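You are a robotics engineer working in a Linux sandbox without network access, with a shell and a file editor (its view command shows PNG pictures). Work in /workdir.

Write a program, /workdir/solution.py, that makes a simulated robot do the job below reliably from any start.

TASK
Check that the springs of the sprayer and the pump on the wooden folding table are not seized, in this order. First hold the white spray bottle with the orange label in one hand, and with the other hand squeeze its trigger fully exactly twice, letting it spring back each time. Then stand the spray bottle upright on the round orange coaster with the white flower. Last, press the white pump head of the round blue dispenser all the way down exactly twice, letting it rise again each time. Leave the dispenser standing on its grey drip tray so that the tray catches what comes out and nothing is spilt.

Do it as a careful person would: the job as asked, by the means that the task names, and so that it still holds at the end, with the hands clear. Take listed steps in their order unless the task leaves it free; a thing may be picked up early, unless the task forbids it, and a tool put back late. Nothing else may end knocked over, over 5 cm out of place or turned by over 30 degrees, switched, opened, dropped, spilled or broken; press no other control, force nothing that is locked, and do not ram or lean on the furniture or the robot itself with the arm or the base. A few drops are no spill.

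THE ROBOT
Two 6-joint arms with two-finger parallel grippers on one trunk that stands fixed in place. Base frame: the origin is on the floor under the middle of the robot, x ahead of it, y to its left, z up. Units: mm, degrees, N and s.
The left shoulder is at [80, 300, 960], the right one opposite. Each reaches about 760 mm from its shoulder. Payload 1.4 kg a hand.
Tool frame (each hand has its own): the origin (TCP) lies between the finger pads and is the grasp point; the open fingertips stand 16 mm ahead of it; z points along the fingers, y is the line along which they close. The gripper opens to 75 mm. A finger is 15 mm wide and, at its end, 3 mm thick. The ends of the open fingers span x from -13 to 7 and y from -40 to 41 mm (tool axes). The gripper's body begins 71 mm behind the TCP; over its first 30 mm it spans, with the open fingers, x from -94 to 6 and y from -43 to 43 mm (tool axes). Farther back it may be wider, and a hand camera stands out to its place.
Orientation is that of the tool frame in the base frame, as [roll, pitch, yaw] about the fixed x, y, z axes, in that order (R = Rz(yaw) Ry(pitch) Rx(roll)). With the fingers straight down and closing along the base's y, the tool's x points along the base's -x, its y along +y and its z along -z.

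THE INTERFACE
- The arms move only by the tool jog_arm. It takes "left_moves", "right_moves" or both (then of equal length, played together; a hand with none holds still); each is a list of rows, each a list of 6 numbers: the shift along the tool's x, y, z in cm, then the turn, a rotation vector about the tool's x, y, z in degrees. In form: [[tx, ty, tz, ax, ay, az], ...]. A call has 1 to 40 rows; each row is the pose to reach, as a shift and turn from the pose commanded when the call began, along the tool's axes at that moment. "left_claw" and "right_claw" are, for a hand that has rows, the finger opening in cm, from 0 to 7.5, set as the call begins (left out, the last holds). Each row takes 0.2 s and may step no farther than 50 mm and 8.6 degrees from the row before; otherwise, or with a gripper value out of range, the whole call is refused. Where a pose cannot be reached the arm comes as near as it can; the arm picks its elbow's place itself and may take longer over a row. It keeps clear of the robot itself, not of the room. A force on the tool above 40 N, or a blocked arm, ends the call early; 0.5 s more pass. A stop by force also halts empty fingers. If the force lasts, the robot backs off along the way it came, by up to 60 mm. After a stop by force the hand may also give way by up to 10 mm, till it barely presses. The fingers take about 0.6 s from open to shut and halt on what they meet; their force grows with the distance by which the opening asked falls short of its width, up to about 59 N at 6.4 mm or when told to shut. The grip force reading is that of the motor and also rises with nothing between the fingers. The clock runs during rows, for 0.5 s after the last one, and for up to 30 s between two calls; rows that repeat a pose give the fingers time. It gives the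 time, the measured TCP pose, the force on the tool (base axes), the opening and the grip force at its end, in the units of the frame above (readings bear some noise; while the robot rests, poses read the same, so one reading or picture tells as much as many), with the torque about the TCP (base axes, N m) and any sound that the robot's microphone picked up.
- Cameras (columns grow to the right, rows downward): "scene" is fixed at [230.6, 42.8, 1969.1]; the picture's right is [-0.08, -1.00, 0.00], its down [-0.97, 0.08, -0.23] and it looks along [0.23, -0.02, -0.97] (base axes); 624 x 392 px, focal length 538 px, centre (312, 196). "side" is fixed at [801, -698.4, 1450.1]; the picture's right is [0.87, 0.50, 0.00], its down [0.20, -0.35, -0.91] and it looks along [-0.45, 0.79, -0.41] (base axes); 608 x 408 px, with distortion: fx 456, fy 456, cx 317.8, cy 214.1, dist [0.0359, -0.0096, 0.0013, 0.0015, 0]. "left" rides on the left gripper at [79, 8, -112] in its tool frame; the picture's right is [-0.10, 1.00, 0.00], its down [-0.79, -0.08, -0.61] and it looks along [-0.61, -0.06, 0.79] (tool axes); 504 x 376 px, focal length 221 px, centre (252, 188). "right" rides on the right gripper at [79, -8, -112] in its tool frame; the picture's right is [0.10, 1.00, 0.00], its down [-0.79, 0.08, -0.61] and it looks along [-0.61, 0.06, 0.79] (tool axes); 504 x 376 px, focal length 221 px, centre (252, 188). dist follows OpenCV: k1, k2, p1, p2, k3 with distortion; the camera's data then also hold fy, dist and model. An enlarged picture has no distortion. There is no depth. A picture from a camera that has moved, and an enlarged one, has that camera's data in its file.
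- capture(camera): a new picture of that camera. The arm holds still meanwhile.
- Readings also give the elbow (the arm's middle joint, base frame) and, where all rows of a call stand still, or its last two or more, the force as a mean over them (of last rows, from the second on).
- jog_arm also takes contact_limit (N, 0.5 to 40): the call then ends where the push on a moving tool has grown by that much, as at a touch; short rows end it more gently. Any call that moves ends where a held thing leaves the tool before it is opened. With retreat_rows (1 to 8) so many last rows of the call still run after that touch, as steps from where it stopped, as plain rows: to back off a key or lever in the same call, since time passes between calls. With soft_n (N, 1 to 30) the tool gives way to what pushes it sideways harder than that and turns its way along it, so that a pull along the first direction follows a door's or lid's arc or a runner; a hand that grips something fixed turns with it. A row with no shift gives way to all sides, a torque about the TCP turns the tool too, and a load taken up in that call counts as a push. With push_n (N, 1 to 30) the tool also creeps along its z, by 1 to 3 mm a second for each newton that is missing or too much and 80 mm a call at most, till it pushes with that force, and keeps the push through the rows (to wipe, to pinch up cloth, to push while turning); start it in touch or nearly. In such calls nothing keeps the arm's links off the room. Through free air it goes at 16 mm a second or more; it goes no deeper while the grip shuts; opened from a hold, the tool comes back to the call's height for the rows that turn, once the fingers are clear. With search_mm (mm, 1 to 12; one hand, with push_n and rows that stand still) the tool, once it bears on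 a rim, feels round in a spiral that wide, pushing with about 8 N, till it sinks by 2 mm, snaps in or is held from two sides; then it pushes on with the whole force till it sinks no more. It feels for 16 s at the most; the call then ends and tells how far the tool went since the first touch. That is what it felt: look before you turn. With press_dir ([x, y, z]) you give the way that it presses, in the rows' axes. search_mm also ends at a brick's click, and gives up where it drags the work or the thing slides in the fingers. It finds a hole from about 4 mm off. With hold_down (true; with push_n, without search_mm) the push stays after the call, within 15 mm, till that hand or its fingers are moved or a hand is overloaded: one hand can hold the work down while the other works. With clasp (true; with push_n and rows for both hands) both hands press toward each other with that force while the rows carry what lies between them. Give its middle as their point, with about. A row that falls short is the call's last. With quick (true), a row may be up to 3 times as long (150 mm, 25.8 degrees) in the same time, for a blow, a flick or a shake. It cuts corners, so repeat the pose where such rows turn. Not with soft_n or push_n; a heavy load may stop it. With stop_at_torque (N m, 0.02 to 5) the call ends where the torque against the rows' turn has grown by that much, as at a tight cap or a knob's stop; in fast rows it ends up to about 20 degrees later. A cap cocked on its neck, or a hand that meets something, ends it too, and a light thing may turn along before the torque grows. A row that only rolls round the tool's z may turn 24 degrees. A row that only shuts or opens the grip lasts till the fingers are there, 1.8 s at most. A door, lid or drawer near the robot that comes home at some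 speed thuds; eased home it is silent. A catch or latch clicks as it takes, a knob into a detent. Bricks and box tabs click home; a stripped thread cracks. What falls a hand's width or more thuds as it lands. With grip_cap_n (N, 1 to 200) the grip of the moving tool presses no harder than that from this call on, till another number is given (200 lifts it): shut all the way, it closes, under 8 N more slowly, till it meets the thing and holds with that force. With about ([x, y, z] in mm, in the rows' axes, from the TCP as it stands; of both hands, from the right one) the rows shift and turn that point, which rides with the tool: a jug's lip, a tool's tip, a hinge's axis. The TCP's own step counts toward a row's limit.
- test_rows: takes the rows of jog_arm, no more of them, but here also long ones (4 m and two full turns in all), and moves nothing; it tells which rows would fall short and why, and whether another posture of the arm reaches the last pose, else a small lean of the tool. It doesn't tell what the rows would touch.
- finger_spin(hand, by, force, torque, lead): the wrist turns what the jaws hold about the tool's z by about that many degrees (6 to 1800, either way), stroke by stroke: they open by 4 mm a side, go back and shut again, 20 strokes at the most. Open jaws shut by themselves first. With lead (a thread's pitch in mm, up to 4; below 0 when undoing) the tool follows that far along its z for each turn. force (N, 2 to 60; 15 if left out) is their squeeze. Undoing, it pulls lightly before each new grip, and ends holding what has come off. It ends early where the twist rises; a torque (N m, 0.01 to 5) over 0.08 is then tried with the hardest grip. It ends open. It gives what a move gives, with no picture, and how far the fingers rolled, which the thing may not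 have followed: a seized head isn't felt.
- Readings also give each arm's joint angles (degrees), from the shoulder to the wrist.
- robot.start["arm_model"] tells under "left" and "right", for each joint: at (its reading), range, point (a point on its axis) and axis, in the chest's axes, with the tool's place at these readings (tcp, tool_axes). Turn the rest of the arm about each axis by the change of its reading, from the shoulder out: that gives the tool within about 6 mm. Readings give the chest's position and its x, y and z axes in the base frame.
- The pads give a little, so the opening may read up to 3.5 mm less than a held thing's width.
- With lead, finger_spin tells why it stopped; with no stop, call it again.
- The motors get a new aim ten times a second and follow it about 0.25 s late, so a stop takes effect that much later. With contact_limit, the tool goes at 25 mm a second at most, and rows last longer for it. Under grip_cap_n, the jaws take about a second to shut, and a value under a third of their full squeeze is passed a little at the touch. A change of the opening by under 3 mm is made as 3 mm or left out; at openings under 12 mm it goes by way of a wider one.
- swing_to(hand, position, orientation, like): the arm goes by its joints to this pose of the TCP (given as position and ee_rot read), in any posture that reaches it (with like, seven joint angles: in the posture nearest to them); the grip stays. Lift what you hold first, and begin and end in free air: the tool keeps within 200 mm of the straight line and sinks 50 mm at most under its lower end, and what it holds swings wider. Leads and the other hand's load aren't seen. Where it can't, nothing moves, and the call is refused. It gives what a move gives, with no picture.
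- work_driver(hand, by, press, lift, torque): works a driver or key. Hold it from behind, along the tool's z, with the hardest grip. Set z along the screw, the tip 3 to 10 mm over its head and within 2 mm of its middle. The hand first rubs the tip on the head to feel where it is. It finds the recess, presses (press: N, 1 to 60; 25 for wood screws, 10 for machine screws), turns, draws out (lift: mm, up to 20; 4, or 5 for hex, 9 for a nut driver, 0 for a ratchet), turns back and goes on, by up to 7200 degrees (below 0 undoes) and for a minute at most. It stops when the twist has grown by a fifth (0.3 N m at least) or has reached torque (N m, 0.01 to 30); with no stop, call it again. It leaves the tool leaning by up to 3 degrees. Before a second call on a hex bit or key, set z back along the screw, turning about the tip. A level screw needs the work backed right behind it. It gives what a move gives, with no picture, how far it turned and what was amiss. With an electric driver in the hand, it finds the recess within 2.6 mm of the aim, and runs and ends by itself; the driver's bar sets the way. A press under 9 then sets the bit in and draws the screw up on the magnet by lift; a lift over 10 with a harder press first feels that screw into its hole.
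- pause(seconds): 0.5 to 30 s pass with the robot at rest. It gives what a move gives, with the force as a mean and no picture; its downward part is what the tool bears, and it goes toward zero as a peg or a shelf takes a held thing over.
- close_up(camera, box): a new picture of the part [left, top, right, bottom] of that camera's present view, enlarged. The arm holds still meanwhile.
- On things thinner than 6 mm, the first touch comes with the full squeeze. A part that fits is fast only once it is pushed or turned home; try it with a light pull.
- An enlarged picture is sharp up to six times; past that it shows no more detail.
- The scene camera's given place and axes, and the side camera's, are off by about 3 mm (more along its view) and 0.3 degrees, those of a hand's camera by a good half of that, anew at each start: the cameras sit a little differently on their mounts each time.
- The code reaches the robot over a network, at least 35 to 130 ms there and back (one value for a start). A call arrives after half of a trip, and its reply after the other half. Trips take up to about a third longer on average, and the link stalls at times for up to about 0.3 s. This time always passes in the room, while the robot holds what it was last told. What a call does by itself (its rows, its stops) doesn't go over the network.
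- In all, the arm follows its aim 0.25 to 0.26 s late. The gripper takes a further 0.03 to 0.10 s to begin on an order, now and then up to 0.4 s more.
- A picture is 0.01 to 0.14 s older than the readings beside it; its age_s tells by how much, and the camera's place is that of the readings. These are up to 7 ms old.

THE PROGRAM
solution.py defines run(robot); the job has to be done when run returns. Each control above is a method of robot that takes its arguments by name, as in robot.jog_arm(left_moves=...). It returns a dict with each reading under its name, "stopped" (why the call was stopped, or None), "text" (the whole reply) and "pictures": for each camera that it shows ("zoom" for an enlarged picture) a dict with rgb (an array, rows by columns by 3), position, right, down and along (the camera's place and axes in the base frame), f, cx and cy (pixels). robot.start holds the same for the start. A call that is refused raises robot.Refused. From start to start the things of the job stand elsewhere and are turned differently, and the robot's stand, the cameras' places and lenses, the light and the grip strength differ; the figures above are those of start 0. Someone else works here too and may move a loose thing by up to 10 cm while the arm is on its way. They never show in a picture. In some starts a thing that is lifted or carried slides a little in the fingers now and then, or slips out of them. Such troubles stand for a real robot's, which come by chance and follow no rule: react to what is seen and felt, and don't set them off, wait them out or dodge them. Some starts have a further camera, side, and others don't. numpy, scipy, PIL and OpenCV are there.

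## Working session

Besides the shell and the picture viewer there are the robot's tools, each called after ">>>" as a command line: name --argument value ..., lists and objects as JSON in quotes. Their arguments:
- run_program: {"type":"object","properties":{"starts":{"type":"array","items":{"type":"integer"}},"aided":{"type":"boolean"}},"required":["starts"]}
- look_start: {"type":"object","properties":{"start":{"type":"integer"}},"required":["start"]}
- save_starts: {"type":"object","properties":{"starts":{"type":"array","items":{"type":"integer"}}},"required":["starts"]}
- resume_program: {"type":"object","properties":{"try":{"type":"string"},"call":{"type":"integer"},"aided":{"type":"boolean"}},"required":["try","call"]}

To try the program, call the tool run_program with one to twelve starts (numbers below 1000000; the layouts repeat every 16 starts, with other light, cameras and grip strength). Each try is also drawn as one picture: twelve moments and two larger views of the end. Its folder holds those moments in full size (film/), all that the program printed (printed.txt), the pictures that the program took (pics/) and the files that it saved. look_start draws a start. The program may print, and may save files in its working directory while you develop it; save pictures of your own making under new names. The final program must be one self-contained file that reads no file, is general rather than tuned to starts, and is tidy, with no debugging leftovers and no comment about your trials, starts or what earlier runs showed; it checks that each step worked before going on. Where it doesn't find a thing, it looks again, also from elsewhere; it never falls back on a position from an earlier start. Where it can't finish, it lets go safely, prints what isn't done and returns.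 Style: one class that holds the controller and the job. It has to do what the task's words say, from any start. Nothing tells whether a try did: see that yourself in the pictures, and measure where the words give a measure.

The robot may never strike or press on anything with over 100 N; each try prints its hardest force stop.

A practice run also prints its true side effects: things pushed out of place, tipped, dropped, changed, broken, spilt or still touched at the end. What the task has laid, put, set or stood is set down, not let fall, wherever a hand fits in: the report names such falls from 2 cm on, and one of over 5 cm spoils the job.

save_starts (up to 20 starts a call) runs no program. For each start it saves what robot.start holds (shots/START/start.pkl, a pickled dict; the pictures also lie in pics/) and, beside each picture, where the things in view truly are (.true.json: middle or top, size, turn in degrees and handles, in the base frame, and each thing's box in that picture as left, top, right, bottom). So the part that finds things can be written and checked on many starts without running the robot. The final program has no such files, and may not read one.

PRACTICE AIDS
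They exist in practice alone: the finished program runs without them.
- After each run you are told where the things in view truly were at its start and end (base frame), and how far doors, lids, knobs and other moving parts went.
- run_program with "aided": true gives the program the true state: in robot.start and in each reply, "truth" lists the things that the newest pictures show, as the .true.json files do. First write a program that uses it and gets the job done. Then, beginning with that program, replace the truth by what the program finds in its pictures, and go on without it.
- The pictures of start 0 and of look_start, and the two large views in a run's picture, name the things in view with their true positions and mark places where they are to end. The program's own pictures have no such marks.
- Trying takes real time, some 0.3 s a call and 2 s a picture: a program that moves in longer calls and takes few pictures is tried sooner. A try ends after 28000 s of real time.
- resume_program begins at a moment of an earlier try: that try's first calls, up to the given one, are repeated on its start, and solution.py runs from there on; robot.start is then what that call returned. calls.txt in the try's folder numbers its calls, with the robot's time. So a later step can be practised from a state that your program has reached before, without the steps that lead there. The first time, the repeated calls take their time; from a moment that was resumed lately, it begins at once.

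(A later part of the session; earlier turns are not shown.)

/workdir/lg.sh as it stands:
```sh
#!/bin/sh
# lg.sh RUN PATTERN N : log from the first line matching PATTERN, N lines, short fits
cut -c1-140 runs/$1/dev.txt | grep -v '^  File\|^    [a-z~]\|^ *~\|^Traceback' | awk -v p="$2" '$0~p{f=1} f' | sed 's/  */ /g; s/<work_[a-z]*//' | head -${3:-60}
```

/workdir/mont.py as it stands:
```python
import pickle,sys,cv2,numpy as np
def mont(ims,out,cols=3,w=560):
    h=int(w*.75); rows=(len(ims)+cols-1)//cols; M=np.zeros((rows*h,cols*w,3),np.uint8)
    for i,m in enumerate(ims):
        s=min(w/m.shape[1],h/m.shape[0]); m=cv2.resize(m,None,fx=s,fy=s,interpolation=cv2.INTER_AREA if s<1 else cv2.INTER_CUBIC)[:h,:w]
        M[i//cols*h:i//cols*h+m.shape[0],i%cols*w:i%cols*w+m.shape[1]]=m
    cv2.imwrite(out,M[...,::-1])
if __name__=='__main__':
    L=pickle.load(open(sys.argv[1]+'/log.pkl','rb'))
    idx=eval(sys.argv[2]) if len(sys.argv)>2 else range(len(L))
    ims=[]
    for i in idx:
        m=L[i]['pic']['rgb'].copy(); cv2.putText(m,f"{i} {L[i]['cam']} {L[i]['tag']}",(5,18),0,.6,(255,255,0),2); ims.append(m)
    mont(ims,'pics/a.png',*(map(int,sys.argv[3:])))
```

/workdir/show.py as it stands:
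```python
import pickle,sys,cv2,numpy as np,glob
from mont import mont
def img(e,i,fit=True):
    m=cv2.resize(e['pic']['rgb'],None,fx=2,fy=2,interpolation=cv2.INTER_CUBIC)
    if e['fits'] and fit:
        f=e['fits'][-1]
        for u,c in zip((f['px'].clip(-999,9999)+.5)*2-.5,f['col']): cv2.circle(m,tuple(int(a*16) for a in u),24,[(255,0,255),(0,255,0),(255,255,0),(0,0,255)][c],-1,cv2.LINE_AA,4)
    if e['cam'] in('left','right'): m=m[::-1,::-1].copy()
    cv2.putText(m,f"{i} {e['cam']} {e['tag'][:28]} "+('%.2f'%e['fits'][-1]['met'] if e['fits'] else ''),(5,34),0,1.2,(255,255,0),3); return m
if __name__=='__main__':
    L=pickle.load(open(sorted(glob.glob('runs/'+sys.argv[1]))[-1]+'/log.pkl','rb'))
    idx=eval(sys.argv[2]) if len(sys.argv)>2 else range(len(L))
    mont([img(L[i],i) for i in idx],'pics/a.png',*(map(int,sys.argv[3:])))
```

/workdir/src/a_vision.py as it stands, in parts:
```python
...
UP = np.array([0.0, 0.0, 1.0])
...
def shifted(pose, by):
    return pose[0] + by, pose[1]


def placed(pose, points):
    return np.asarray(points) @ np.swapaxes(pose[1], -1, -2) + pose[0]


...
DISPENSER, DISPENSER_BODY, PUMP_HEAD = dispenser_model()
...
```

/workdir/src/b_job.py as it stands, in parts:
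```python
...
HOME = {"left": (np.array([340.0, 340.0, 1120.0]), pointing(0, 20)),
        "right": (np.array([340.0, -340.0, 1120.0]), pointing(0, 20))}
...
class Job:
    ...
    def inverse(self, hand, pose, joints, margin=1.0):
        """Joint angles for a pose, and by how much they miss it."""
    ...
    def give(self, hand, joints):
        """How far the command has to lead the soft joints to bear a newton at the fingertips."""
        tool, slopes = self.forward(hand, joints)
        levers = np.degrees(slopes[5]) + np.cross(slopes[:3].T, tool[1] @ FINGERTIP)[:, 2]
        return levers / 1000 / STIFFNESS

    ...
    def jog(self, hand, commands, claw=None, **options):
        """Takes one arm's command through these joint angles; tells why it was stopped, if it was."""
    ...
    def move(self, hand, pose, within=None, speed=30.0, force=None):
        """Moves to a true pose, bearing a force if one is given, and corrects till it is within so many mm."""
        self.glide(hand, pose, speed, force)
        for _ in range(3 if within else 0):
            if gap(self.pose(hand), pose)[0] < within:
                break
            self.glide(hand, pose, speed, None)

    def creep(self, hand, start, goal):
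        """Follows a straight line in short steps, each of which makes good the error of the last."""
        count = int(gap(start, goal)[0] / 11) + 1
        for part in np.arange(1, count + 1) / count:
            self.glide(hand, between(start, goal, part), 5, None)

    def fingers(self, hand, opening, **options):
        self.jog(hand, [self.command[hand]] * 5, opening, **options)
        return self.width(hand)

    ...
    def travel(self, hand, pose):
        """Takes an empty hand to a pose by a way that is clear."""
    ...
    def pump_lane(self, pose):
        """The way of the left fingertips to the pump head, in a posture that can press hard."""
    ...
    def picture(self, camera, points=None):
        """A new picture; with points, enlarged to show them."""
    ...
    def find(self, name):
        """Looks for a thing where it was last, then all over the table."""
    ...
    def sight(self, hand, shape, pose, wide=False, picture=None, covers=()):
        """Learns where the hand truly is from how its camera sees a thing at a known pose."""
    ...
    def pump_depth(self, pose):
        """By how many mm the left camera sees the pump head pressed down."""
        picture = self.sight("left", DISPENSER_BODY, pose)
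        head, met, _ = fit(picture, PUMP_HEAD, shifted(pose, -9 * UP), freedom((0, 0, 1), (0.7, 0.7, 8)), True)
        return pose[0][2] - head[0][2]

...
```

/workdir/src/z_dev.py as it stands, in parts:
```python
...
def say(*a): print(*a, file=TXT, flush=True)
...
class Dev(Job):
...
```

>>> run_program --starts '[0,7]' --aided true

```text
start 0: the program ran to its end; ended at 69 s after 64 calls; force stops 0; side effects: spilled 6 ml or g; picture: runs/018_start0/film.png
truly, at the start (base frame, mm): stain spray middle [613.0, -52.0, 1015.0], turned 73.0 degrees; stain spray trigger middle [602.0, -87.0, 1105.0], turned to -0.0 degrees (shut 0.0, open 20.0); orange felt coaster with transfer middle [433.0, -88.0, 882.0], turned -79.0 degrees; detergent pump middle [570.0, 189.0, 1076.0], slid to -0.0 (shut 0.0, open 18.0); odds and ends tray middle [570.0, 187.0, 895.0], turned 90.0 degrees; detergent dispenser middle [570.0, 212.0, 980.0], turned 0.0 degrees; blue washcloth middle [493.0, -552.0, 883.0], its own corners [[386.0, -455.0, 883.0], [394.0, -653.0, 883.0], [593.0, -645.0, 884.0], [585.0, -448.0, 884.0]], 100% lying open; stain kit drawer middle [597.0, 410.0, 750.0], slid to 0.0 (shut 0.0, open 336.0); kitchen scale tare button middle [664.0, -273.0, 899.0], slid to -0.0 (shut 0.0, open 2.0); spare pacs drawer middle [597.0, -470.0, 750.0], slid to 0.0 (shut 0.0, open 336.0); stain brush middle [670.0, 352.0, 897.0], turned -80.0 degrees; sponge middle [670.0, 482.0, 896.0]; sock drawer middle [597.0, -30.0, 750.0], slid to -0.0 (shut 0.0, open 336.0)
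truly, at the end (base frame, mm): stain spray middle [613.0, -52.0, 1015.0], turned 73.0 degrees; stain spray trigger middle [602.0, -87.0, 1105.0], turned to -0.0 degrees (shut 0.0, open 20.0); orange felt coaster with transfer middle [433.0, -88.0, 882.0], turned -79.0 degrees; detergent pump middle [570.0, 189.0, 1076.0], slid to -0.0 (shut 0.0, open 18.0); detergent dispenser middle [570.0, 212.0, 980.0], turned 0.0 degrees; odds and ends tray middle [570.0, 187.0, 895.0], turned 90.0 degrees; stain brush middle [670.0, 352.0, 897.0], turned -80.0 degrees; blue washcloth middle [493.0, -552.0, 883.0], its own corners [[386.0, -455.0, 883.0], [394.0, -653.0, 883.0], [593.0, -645.0, 884.0], [585.0, -448.0, 884.0]], 100% lying open; sponge middle [670.0, 482.0, 896.0]; brass door key middle [785.0, 395.0, 881.0], turned -70.0 degrees; kitchen scale tare button middle [664.0, -273.0, 899.0], slid to -0.0 (shut 0.0, open 2.0); dosing cup middle [780.0, 522.0, 910.0], turned -90.0 degrees
truly, parts that move: stain spray trigger turns from 0 (shut) to 20 (open) degrees: -0 at the start, -0 to -0 on the way, -0 at the end; detergent pump slides from 0 (shut) to 18 (open) mm: -0 at the start, -0 to 18 on the way, -0 at the end; stain kit drawer slides from 0 (shut) to 336 (open) mm: 0 at the start, 0 to 0 on the way, 0 at the end; kitchen scale tare button slides from 0 (shut) to 2 (open) mm: -0 at the start, -0 to -0 on the way, -0 at the end; spare pacs drawer slides from 0 (shut) to 336 (open) mm: 0 at the start, 0 to 0 on the way, 0 at the end; sock drawer slides from 0 (shut) to 336 (open) mm: -0 at the start, -0 to -0 on the way, -0 at the end

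start 7: the program ran to its end; ended at 39 s after 41 calls; force stops 0; side effects: detergent was pushed out of place; picture: runs/018_start7/film.png
truly, at the start (base frame, mm): stain spray middle [508.0, -79.0, 1015.0], turned 3.0 degrees; stain spray trigger middle [471.0, -81.0, 1105.0], turned to -0.0 degrees (shut 0.0, open 20.0); orange felt coaster with transfer middle [444.0, -324.0, 882.0], turned -112.0 degrees; detergent pump middle [537.0, 177.0, 1076.0], slid to -0.0 (shut 0.0, open 18.0); odds and ends tray middle [537.0, 175.0, 895.0], turned 90.0 degrees; detergent dispenser middle [537.0, 200.0, 980.0], turned 0.0 degrees; kitchen scale tare button middle [631.0, -285.0, 899.0], slid to -0.0 (shut 0.0, open 2.0); stain kit drawer middle [597.0, 360.0, 750.0], slid to 0.0 (shut 0.0, open 336.0); stain brush middle [637.0, 340.0, 897.0], turned -80.0 degrees; blue washcloth middle [493.0, -602.0, 883.0], its own corners [[386.0, -505.0, 883.0], [394.0, -703.0, 883.0], [593.0, -695.0, 884.0], [585.0, -498.0, 884.0]], 100% lying open; sponge middle [637.0, 470.0, 896.0]; spare pacs drawer middle [597.0, -520.0, 750.0], slid to 0.0 (shut 0.0, open 336.0); sock drawer middle [597.0, -80.0, 750.0], slid to -0.0 (shut 0.0, open 336.0); kitchen scale middle [717.0, -230.0, 889.0], turned -90.0 degrees
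truly, at the end (base frame, mm): stain spray middle [508.0, -79.0, 1015.0], turned 3.0 degrees; stain spray trigger middle [471.0, -81.0, 1105.0], turned to -0.0 degrees (shut 0.0, open 20.0); orange felt coaster with transfer middle [444.0, -324.0, 882.0], turned -112.0 degrees; detergent pump middle [604.0, 152.0, 1056.0], slid to -0.0 (shut 0.0, open 18.0); detergent dispenser middle [571.0, 174.0, 966.0], turned 26.0 degrees; odds and ends tray middle [563.0, 155.0, 895.0], turned 88.0 degrees; stain brush middle [637.0, 340.0, 897.0], turned -80.0 degrees; sponge middle [637.0, 470.0, 896.0]; kitchen scale tare button middle [631.0, -285.0, 899.0], slid to -0.0 (shut 0.0, open 2.0); blue washcloth middle [493.0, -602.0, 883.0], its own corners [[386.0, -505.0, 883.0], [394.0, -703.0, 883.0], [593.0, -695.0, 884.0], [585.0, -498.0, 884.0]], 100% lying open; stain kit drawer middle [597.0, 360.0, 750.0], slid to 0.0 (shut 0.0, open 336.0); brass door key middle [785.0, 345.0, 881.0], turned -70.0 degrees; dosing cup middle [747.0, 510.0, 910.0], turned -90.0 degrees
truly, parts that move: stain spray trigger turns from 0 (shut) to 20 (open) degrees: -0 at the start, -0 to -0 on the way, -0 at the end; detergent pump slides from 0 (shut) to 18 (open) mm: -0 at the start, -0 to 0.9 on the way, -0 at the end; kitchen scale tare button slides from 0 (shut) to 2 (open) mm: -0 at the start, -0 to -0 on the way, -0 at the end; stain kit drawer slides from 0 (shut) to 336 (open) mm: 0 at the start, 0 to 0 on the way, 0 at the end; spare pacs drawer slides from 0 (shut) to 336 (open) mm: 0 at the start, 0 to 0 on the way, 0 at the end; sock drawer slides from 0 (shut) to 336 (open) mm: -0 at the start, -0 to -0 on the way, -0 at the end
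RuntimeError: the dispenser is not to be seen
```

```bash
cd /workdir && ./lg.sh 018_start7 'L myrun' 200 | grep -v fit# | sed -n '4,44p';  python - <<'E'
import pickle
from show import *
ims=[]
for s in (0,7):
    L=pickle.load(open(f'runs/018_start{s}/log.pkl','rb'))
    z=[img(e,i) for i,e in enumerate(L) if e['cam']=='scene'][-6:]; ims+=[z[0],z[1],z[-1]]
mont(ims,'pics/a.png',3,520)
E
```

```text
 4 7.5 R myrun [336.1, -340.5, 1114.4] h-0 t21.4 b0.2 F [2, 0, 5] w 75.0 0.1 
 7 10.7 L fingers<myrun [333.5, 339.0, 1110.3] h-0 t22.1 b-0.1 F [-1, 1, 1] w 57.9 0.1 
 8 12.7 L travel<myrun [423.2, 302.3, 1106.1] h-45 t24.9 b-0.2 F [-5, -3, -5] w 57.9 0.0 
 10 15.2 L myrun [477.5, 246.3, 1077.8] h-45 t14.8 b0.6 F [-1, 0, 3] w 57.9 0.1 
 12 16.6 L creep<myrun [487.9, 239.1, 1089.0] h-45 t13.3 b0.1 F [1, 0, 1] w 57.9 0.2 
 13 17.8 L creep<myrun [493.0, 232.2, 1086.0] h-45 t13.4 b-0.6 F [-2, 1, -1] w 57.9 0.0 
 14 19.1 L creep<myrun [499.6, 224.1, 1079.3] h-45 t14.3 b-0.5 F [-5, 0, -4] w 57.9 0.1 
 15 20.3 L creep<myrun [507.1, 216.9, 1081.9] h-45 t14.3 b0.0 F [-4, 1, -1] w 57.9 0.0 
 16 21.5 L creep<myrun [514.6, 210.5, 1083.2] h-45 t13.8 b-0.1 F [-4, 0, 0] w 57.9 0.1 
 17 22.6 L creep<myrun [521.9, 202.9, 1081.9] h-45 t13.8 b-0.3 F [-4, 1, -1] w 57.9 0.0 
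 19 25.1 L fingers<myrun [523.0, 201.2, 1082.1] h-44 t13.7 b-0.3 F [-3, 0, 0] w 38.9 32.6 
 21 26.3 L myrun [523.6, 199.9, 1081.2] h-43 t13.6 b-0.3 F [4, 2, 2] w 38.9 32.4 
 23 27.6 L myrun [523.6, 199.2, 1080.8] h-39 t13.6 b-0.4 F [0, 0, 0] w 38.9 32.4 
 TRUE detergent disp [536.0, 197.0, 980.0, 6.0, 1]
 25 28.9 L myrun [525.9, 204.8, 1078.8] h-34 t14.0 b-0.4 F [6, 1, 1] w 38.9 32.6 
 TRUE detergent disp [536.0, 202.0, 978.0, 11.0, 2]
 27 30.1 L myrun [523.2, 204.0, 1079.4] h-32 t14.0 b-0.3 F [8, 1, 0] w 38.9 32.4 
 29 31.3 L myrun [521.8, 202.4, 1079.7] h-29 t14.3 b0.2 F [7, 1, 1] w 38.9 33.0 
 TRUE detergent disp [532.0, 203.0, 979.0, 16.0, 3]
 31 32.5 L myrun [522.2, 202.6, 1079.0] h-26 t14.4 b0.7 F [7, 3, 0] w 38.9 32.7 
 TRUE detergent disp [531.0, 205.0, 979.0, 19.0, 4]
 33 33.8 L myrun [521.7, 202.4, 1078.9] h-26 t14.0 b0.8 F [6, 2, 0] w 38.9 32.9 
 35 34.6 L myrun [521.7, 202.3, 1078.6] h-26 t14.1 b0.1 F [6, 1, 1] w 38.9 32.4 
 36 36.4 L fingers<myrun [517.5, 189.8, 1079.1] h-29 t13.9 b-0.1 F [4, 0, 0] w 57.9 0.1 
 TRUE detergent disp [571.0, 174.0, 966.0, 26.0, 14]
 TRUE odds and ends [563.0, 155.0, 895.0, 88.0, 0]
 37 38.4 L myrun [460.4, 222.1, 1080.7] h-29 t14.4 b0.2 F [4, -2, 2] w 57.9 0.1 
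RuntimeError: the dispenser is not to be seen

cpu 3.406089795
```

View /workdir/pics/a.png

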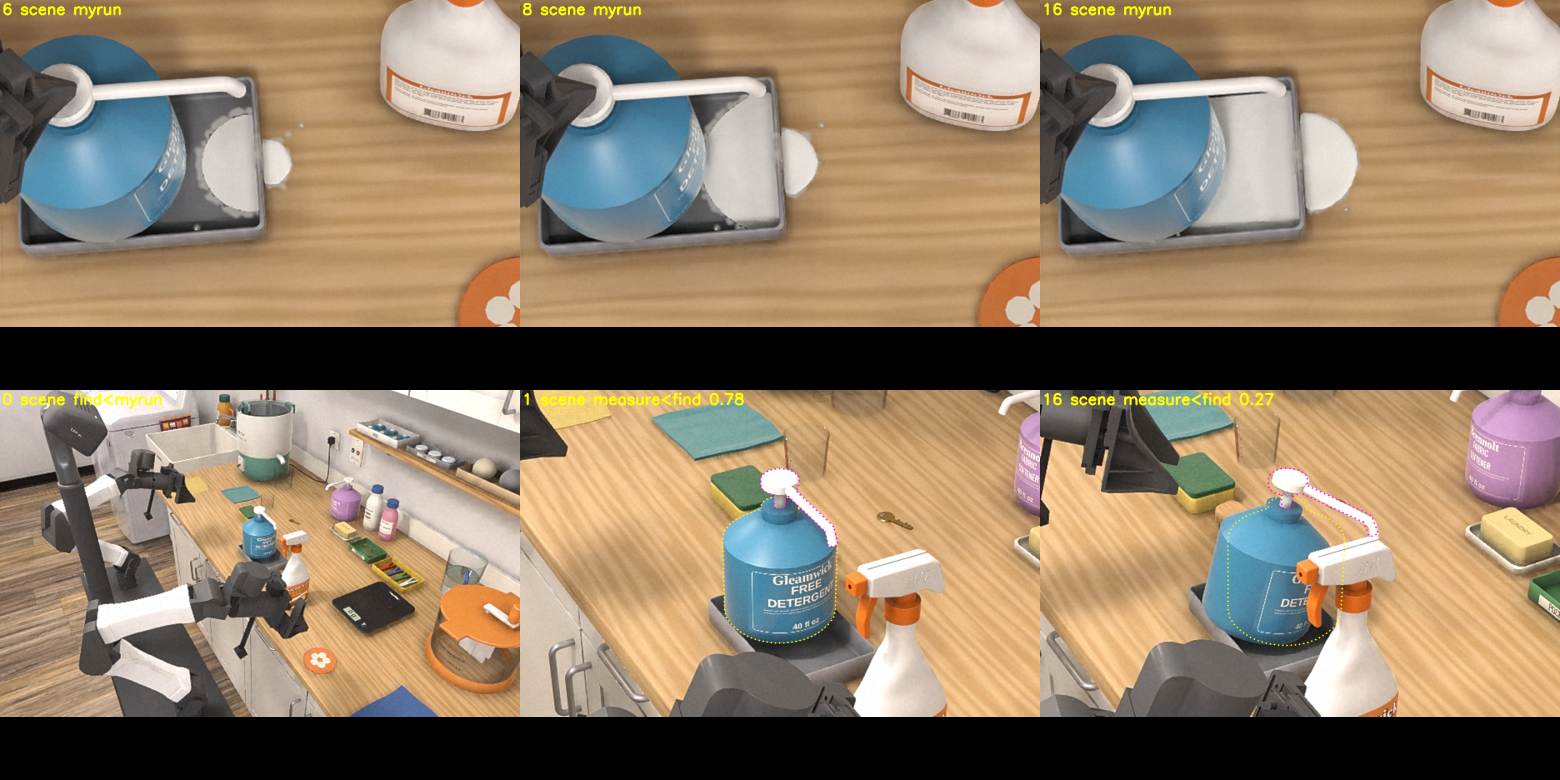

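```bash
cd /workdir && cat src/a_vision.py src/b_job.py src/z_dev.py > solution.py; cat >> solution.py <<'E'

def myrun(j):
    h = 'left'
    for hand in HOME:
        j.move(hand, shifted(j.pose(hand), (-10, 0, 110)), speed=40); j.move(hand, HOME[hand], speed=45)
    pose = j.find('dispenser')
    j.things['bottle'] = (np.array([500., -400, 880]), np.eye(3))
    lane = j.pump_lane(pose)
    var = 'off' if pose[0][1] > 222 else 'pull' if pose[0][0] < 548 else 'quick'
    print(var)
    back = -pose[1][:, 0]
    if var == 'off': lane = [shifted(p, 11 * back) for p in lane]
    j.fingers(h, 0); j.travel(h, lane[0]); j.sight(h, DISPENSER, pose, True)
    j.move(h, lane[1], speed=15); j.sight(h, DISPENSER, pose); j.creep(h, lane[1], lane[2]); j.pump_depth(pose); j.move(h, lane[2], 3)
    pts = placed(pose, [(60, -70, 0), (170, 70, 0)])
    for k in range(6):
        j.move(h, shifted(lane[2], -13 * UP), speed=4, force=0)
        if var == 'quick':
            q = j.inverse(h, shifted(j.pose(h), -16 * UP - j.error[h][6:]), j.joints[h])[0] - j.error[h][:6]
            c = j.command[h] + q - j.joints[h] - 19 * j.give(h, q)
            j.jog(h, list(np.linspace(j.command[h], c, 3)[1:]) + [c], quick=True)
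        else:
            j.move(h, shifted(lane[2], -28 * UP + (8 * back if var == 'pull' else 0)), speed=60, force=-18)
        j.fingers(h, None); j.picture('left'); j.picture('scene', pts); say('   PUMP', j.T['detergent pump'], j.T['detergent dispenser'])
        j.move(h, lane[2], force=0); j.move(h, lane[2], 3)
    j.move(h, lane[1])
Dev.run = myrun
E
```

```text
(no output)
```

>>> run_program --starts '[9,7,0]' --aided true

```text
start 9: the program ran to its end; ended at 73 s after 64 calls; force stops 0; side effects: none; picture: runs/019_start9/film.png
truly, at the start (base frame, mm): stain spray middle [532.0, -30.0, 1015.0], turned -23.0 degrees; stain spray trigger middle [498.0, -16.0, 1105.0], turned to -0.0 degrees (shut 0.0, open 20.0); orange felt coaster with transfer middle [449.0, -251.0, 882.0], turned -65.0 degrees; detergent pump middle [570.0, 209.0, 1076.0], slid to -0.0 (shut 0.0, open 18.0); odds and ends tray middle [570.0, 207.0, 895.0], turned 90.0 degrees; detergent dispenser middle [570.0, 232.0, 980.0], turned 0.0 degrees; stain kit drawer middle [597.0, 360.0, 750.0], slid to 0.0 (shut 0.0, open 336.0); blue washcloth middle [493.0, -602.0, 883.0], its own corners [[386.0, -505.0, 883.0], [394.0, -703.0, 883.0], [593.0, -695.0, 884.0], [585.0, -498.0, 884.0]], 100% lying open; kitchen scale tare button middle [664.0, -253.0, 899.0], slid to -0.0 (shut 0.0, open 2.0); stain brush middle [670.0, 372.0, 897.0], turned -80.0 degrees; spare pacs drawer middle [597.0, -520.0, 750.0], slid to 0.0 (shut 0.0, open 336.0); sock drawer middle [597.0, -80.0, 750.0], slid to -0.0 (shut 0.0, open 336.0); sponge middle [670.0, 502.0, 896.0]
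truly, at the end (base frame, mm): stain spray middle [532.0, -30.0, 1015.0], turned -23.0 degrees; stain spray trigger middle [498.0, -16.0, 1105.0], turned to -0.0 degrees (shut 0.0, open 20.0); orange felt coaster with transfer middle [449.0, -251.0, 882.0], turned -65.0 degrees; detergent pump middle [570.0, 209.0, 1076.0], slid to -0.0 (shut 0.0, open 18.0); detergent dispenser middle [570.0, 232.0, 980.0], turned 0.0 degrees; odds and ends tray middle [570.0, 207.0, 895.0], turned 90.0 degrees; stain brush middle [670.0, 372.0, 897.0], turned -80.0 degrees; sponge middle [670.0, 502.0, 896.0]; brass door key middle [785.0, 345.0, 881.0], turned -70.0 degrees; blue washcloth middle [493.0, -602.0, 883.0], its own corners [[386.0, -505.0, 883.0], [394.0, -703.0, 883.0], [593.0, -695.0, 884.0], [585.0, -498.0, 884.0]], 100% lying open; kitchen scale tare button middle [664.0, -253.0, 899.0], slid to -0.0 (shut 0.0, open 2.0); dosing cup middle [780.0, 542.0, 910.0], turned -90.0 degrees
truly, parts that move: stain spray trigger turns from 0 (shut) to 20 (open) degrees: -0 at the start, -0 to -0 on the way, -0 at the end; detergent pump slides from 0 (shut) to 18 (open) mm: -0 at the start, -0 to 18 on the way, -0 at the end; stain kit drawer slides from 0 (shut) to 336 (open) mm: 0 at the start, 0 to 0 on the way, 0 at the end; kitchen scale tare button slides from 0 (shut) to 2 (open) mm: -0 at the start, -0 to -0 on the way, -0 at the end; spare pacs drawer slides from 0 (shut) to 336 (open) mm: 0 at the start, 0 to 0 on the way, 0 at the end; sock drawer slides from 0 (shut) to 336 (open) mm: -0 at the start, -0 to -0 on the way, -0 at the end
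off

start 7: the program ran to its end; ended at 68 s after 62 calls; force stops 0; side effects: none; picture: runs/019_start7/film.png
truly, at the start (base frame, mm): stain spray middle [508.0, -79.0, 1015.0], turned 3.0 degrees; stain spray trigger middle [471.0, -81.0, 1105.0], turned to -0.0 degrees (shut 0.0, open 20.0); orange felt coaster with transfer middle [444.0, -324.0, 882.0], turned -112.0 degrees; detergent pump middle [537.0, 177.0, 1076.0], slid to -0.0 (shut 0.0, open 18.0); odds and ends tray middle [537.0, 175.0, 895.0], turned 90.0 degrees; detergent dispenser middle [537.0, 200.0, 980.0], turned 0.0 degrees; kitchen scale tare button middle [631.0, -285.0, 899.0], slid to -0.0 (shut 0.0, open 2.0); stain kit drawer middle [597.0, 360.0, 750.0], slid to 0.0 (shut 0.0, open 336.0); stain brush middle [637.0, 340.0, 897.0], turned -80.0 degrees; blue washcloth middle [493.0, -602.0, 883.0], its own corners [[386.0, -505.0, 883.0], [394.0, -703.0, 883.0], [593.0, -695.0, 884.0], [585.0, -498.0, 884.0]], 100% lying open; sponge middle [637.0, 470.0, 896.0]; spare pacs drawer middle [597.0, -520.0, 750.0], slid to 0.0 (shut 0.0, open 336.0); sock drawer middle [597.0, -80.0, 750.0], slid to -0.0 (shut 0.0, open 336.0); kitchen scale middle [717.0, -230.0, 889.0], turned -90.0 degrees
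truly, at the end (base frame, mm): stain spray middle [508.0, -79.0, 1015.0], turned 3.0 degrees; stain spray trigger middle [471.0, -81.0, 1105.0], turned to -0.0 degrees (shut 0.0, open 20.0); orange felt coaster with transfer middle [444.0, -324.0, 882.0], turned -112.0 degrees; detergent pump middle [537.0, 177.0, 1076.0], slid to -0.0 (shut 0.0, open 18.0); detergent dispenser middle [537.0, 200.0, 980.0], turned 0.0 degrees; odds and ends tray middle [537.0, 175.0, 895.0], turned 90.0 degrees; stain brush middle [637.0, 340.0, 897.0], turned -80.0 degrees; sponge middle [637.0, 470.0, 896.0]; kitchen scale tare button middle [631.0, -285.0, 899.0], slid to -0.0 (shut 0.0, open 2.0); blue washcloth middle [493.0, -602.0, 883.0], its own corners [[386.0, -505.0, 883.0], [394.0, -703.0, 883.0], [593.0, -695.0, 884.0], [585.0, -498.0, 884.0]], 100% lying open; brass door key middle [785.0, 345.0, 881.0], turned -70.0 degrees; stain kit drawer middle [597.0, 360.0, 750.0], slid to 0.0 (shut 0.0, open 336.0); dosing cup middle [747.0, 510.0, 910.0], turned -90.0 degrees
truly, parts that move: stain spray trigger turns from 0 (shut) to 20 (open) degrees: -0 at the start, -0 to -0 on the way, -0 at the end; detergent pump slides from 0 (shut) to 18 (open) mm: -0 at the start, -0 to 18 on the way, -0 at the end; kitchen scale tare button slides from 0 (shut) to 2 (open) mm: -0 at the start, -0 to -0 on the way, -0 at the end; stain kit drawer slides from 0 (shut) to 336 (open) mm: 0 at the start, 0 to 0 on the way, 0 at the end; spare pacs drawer slides from 0 (shut) to 336 (open) mm: 0 at the start, 0 to 0 on the way, 0 at the end; sock drawer slides from 0 (shut) to 336 (open) mm: -0 at the start, -0 to -0 on the way, -0 at the end
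pull

start 0: the program ran to its end; ended at 66 s after 63 calls; force stops 0; side effects: spilled 6 ml or g; picture: runs/019_start0/film.png
truly, at the start (base frame, mm): stain spray middle [613.0, -52.0, 1015.0], turned 73.0 degrees; stain spray trigger middle [602.0, -87.0, 1105.0], turned to -0.0 degrees (shut 0.0, open 20.0); orange felt coaster with transfer middle [433.0, -88.0, 882.0], turned -79.0 degrees; detergent pump middle [570.0, 189.0, 1076.0], slid to -0.0 (shut 0.0, open 18.0); odds and ends tray middle [570.0, 187.0, 895.0], turned 90.0 degrees; detergent dispenser middle [570.0, 212.0, 980.0], turned 0.0 degrees; blue washcloth middle [493.0, -552.0, 883.0], its own corners [[386.0, -455.0, 883.0], [394.0, -653.0, 883.0], [593.0, -645.0, 884.0], [585.0, -448.0, 884.0]], 100% lying open; stain kit drawer middle [597.0, 410.0, 750.0], slid to 0.0 (shut 0.0, open 336.0); kitchen scale tare button middle [664.0, -273.0, 899.0], slid to -0.0 (shut 0.0, open 2.0); spare pacs drawer middle [597.0, -470.0, 750.0], slid to 0.0 (shut 0.0, open 336.0); stain brush middle [670.0, 352.0, 897.0], turned -80.0 degrees; sponge middle [670.0, 482.0, 896.0]; sock drawer middle [597.0, -30.0, 750.0], slid to -0.0 (shut 0.0, open 336.0)
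truly, at the end (base frame, mm): stain spray middle [613.0, -52.0, 1015.0], turned 73.0 degrees; stain spray trigger middle [602.0, -87.0, 1105.0], turned to -0.0 degrees (shut 0.0, open 20.0); orange felt coaster with transfer middle [433.0, -88.0, 882.0], turned -79.0 degrees; detergent pump middle [570.0, 189.0, 1076.0], slid to -0.0 (shut 0.0, open 18.0); detergent dispenser middle [570.0, 212.0, 980.0], turned 0.0 degrees; odds and ends tray middle [570.0, 187.0, 895.0], turned 90.0 degrees; stain brush middle [670.0, 352.0, 897.0], turned -80.0 degrees; sponge middle [670.0, 482.0, 896.0]; blue washcloth middle [493.0, -552.0, 883.0], its own corners [[386.0, -455.0, 883.0], [394.0, -653.0, 883.0], [593.0, -645.0, 884.0], [585.0, -448.0, 884.0]], 100% lying open; brass door key middle [785.0, 395.0, 881.0], turned -70.0 degrees; kitchen scale tare button middle [664.0, -273.0, 899.0], slid to -0.0 (shut 0.0, open 2.0); dosing cup middle [780.0, 522.0, 910.0], turned -90.0 degrees
truly, parts that move: stain spray trigger turns from 0 (shut) to 20 (open) degrees: -0 at the start, -0 to -0 on the way, -0 at the end; detergent pump slides from 0 (shut) to 18 (open) mm: -0 at the start, -0 to 18 on the way, -0 at the end; stain kit drawer slides from 0 (shut) to 336 (open) mm: 0 at the start, 0 to 0 on the way, 0 at the end; kitchen scale tare button slides from 0 (shut) to 2 (open) mm: -0 at the start, -0 to -0 on the way, -0 at the end; spare pacs drawer slides from 0 (shut) to 336 (open) mm: 0 at the start, 0 to 0 on the way, 0 at the end; sock drawer slides from 0 (shut) to 336 (open) mm: -0 at the start, -0 to -0 on the way, -0 at the end
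quick
```

```bash
cd /workdir && for s in 9 7 0; do grep -B1 PUMP runs/019_start$s/dev.txt | grep -v '^--' | cut -c1-125 | sed 's/  */ /g' | head -6; done;  python - <<'E'
import pickle
from show import *
ims=[]
for s in (9,7,0):
    L=pickle.load(open(f'runs/019_start{s}/log.pkl','rb'))
    z=[img(e,i) for i,e in enumerate(L) if e['cam']=='scene'][-6:]; ims+=[z[1],z[-1]]
mont([ims[i] for i in (0,2,4,1,3,5)],'pics/a.png',3,480)
E
```

```text
 23 29.5 L fingers<myrun [554.1, 243.1, 1072.2] h-45 t24.2 b-16.1 F [-1, 0, 15] w 0.0 37.9 
 PUMP [570.0, 209.0, 1058.0, None, None, 17.8] [570.0, 232.0, 980.0, 0.0, 0, None]
 31 38.0 L fingers<myrun [552.4, 242.2, 1072.1] h-45 t24.1 b-16.4 F [1, -1, 16] w 0.0 37.6 
 PUMP [570.0, 209.0, 1058.0, None, None, 18.0] [570.0, 232.0, 980.0, 0.0, 0, None]
 38 45.8 L fingers<myrun [551.2, 242.5, 1072.0] h-45 t24.2 b-16.2 F [-2, -1, 15] w 0.0 38.1 
 PUMP [570.0, 209.0, 1058.0, None, None, 18.0] [570.0, 232.0, 980.0, 0.0, 0, None]
 22 27.9 L fingers<myrun [516.1, 215.5, 1072.7] h-44 t19.7 b-16.9 F [2, -1, 17] w 0.0 39.9 
 PUMP [537.0, 177.0, 1058.0, None, None, 18.0] [537.0, 200.0, 980.0, 0.0, 0, None]
 29 35.3 L fingers<myrun [519.6, 215.3, 1071.1] h-44 t19.7 b-17.1 F [0, -1, 17] w 0.0 39.9 
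 PUMP [537.0, 177.0, 1058.0, None, None, 18.0] [537.0, 200.0, 980.0, 0.0, 0, None]
 36 42.3 L fingers<myrun [520.7, 215.1, 1069.6] h-44 t19.3 b-17.9 F [0, -1, 17] w 0.0 39.9 
 PUMP [537.0, 177.0, 1058.0, None, None, 18.0] [537.0, 200.0, 980.0, 0.0, 0, None]
 21 26.3 L fingers<myrun [549.8, 219.8, 1068.0] h-46 t24.5 b-17.4 F [0, 0, 18] w 0.0 41.5 
 PUMP [570.0, 189.0, 1058.0, None, None, 18.0] [570.0, 212.0, 980.0, 0.0, 0, None]
 30 34.7 L fingers<myrun [541.3, 216.3, 1070.2] h-47 t24.8 b-17.0 F [-2, -1, 17] w 0.0 41.2 
 PUMP [570.0, 189.0, 1058.0, None, None, 18.0] [570.0, 212.0, 980.0, 0.0, 0, None]
 37 41.6 L fingers<myrun [548.1, 219.1, 1068.9] h-45 t25.0 b-16.9 F [-1, 0, 17] w 0.0 41.3 
 PUMP [570.0, 189.0, 1058.0, None, None, 18.0] [570.0, 212.0, 980.0, 0.0, 0, None]
```

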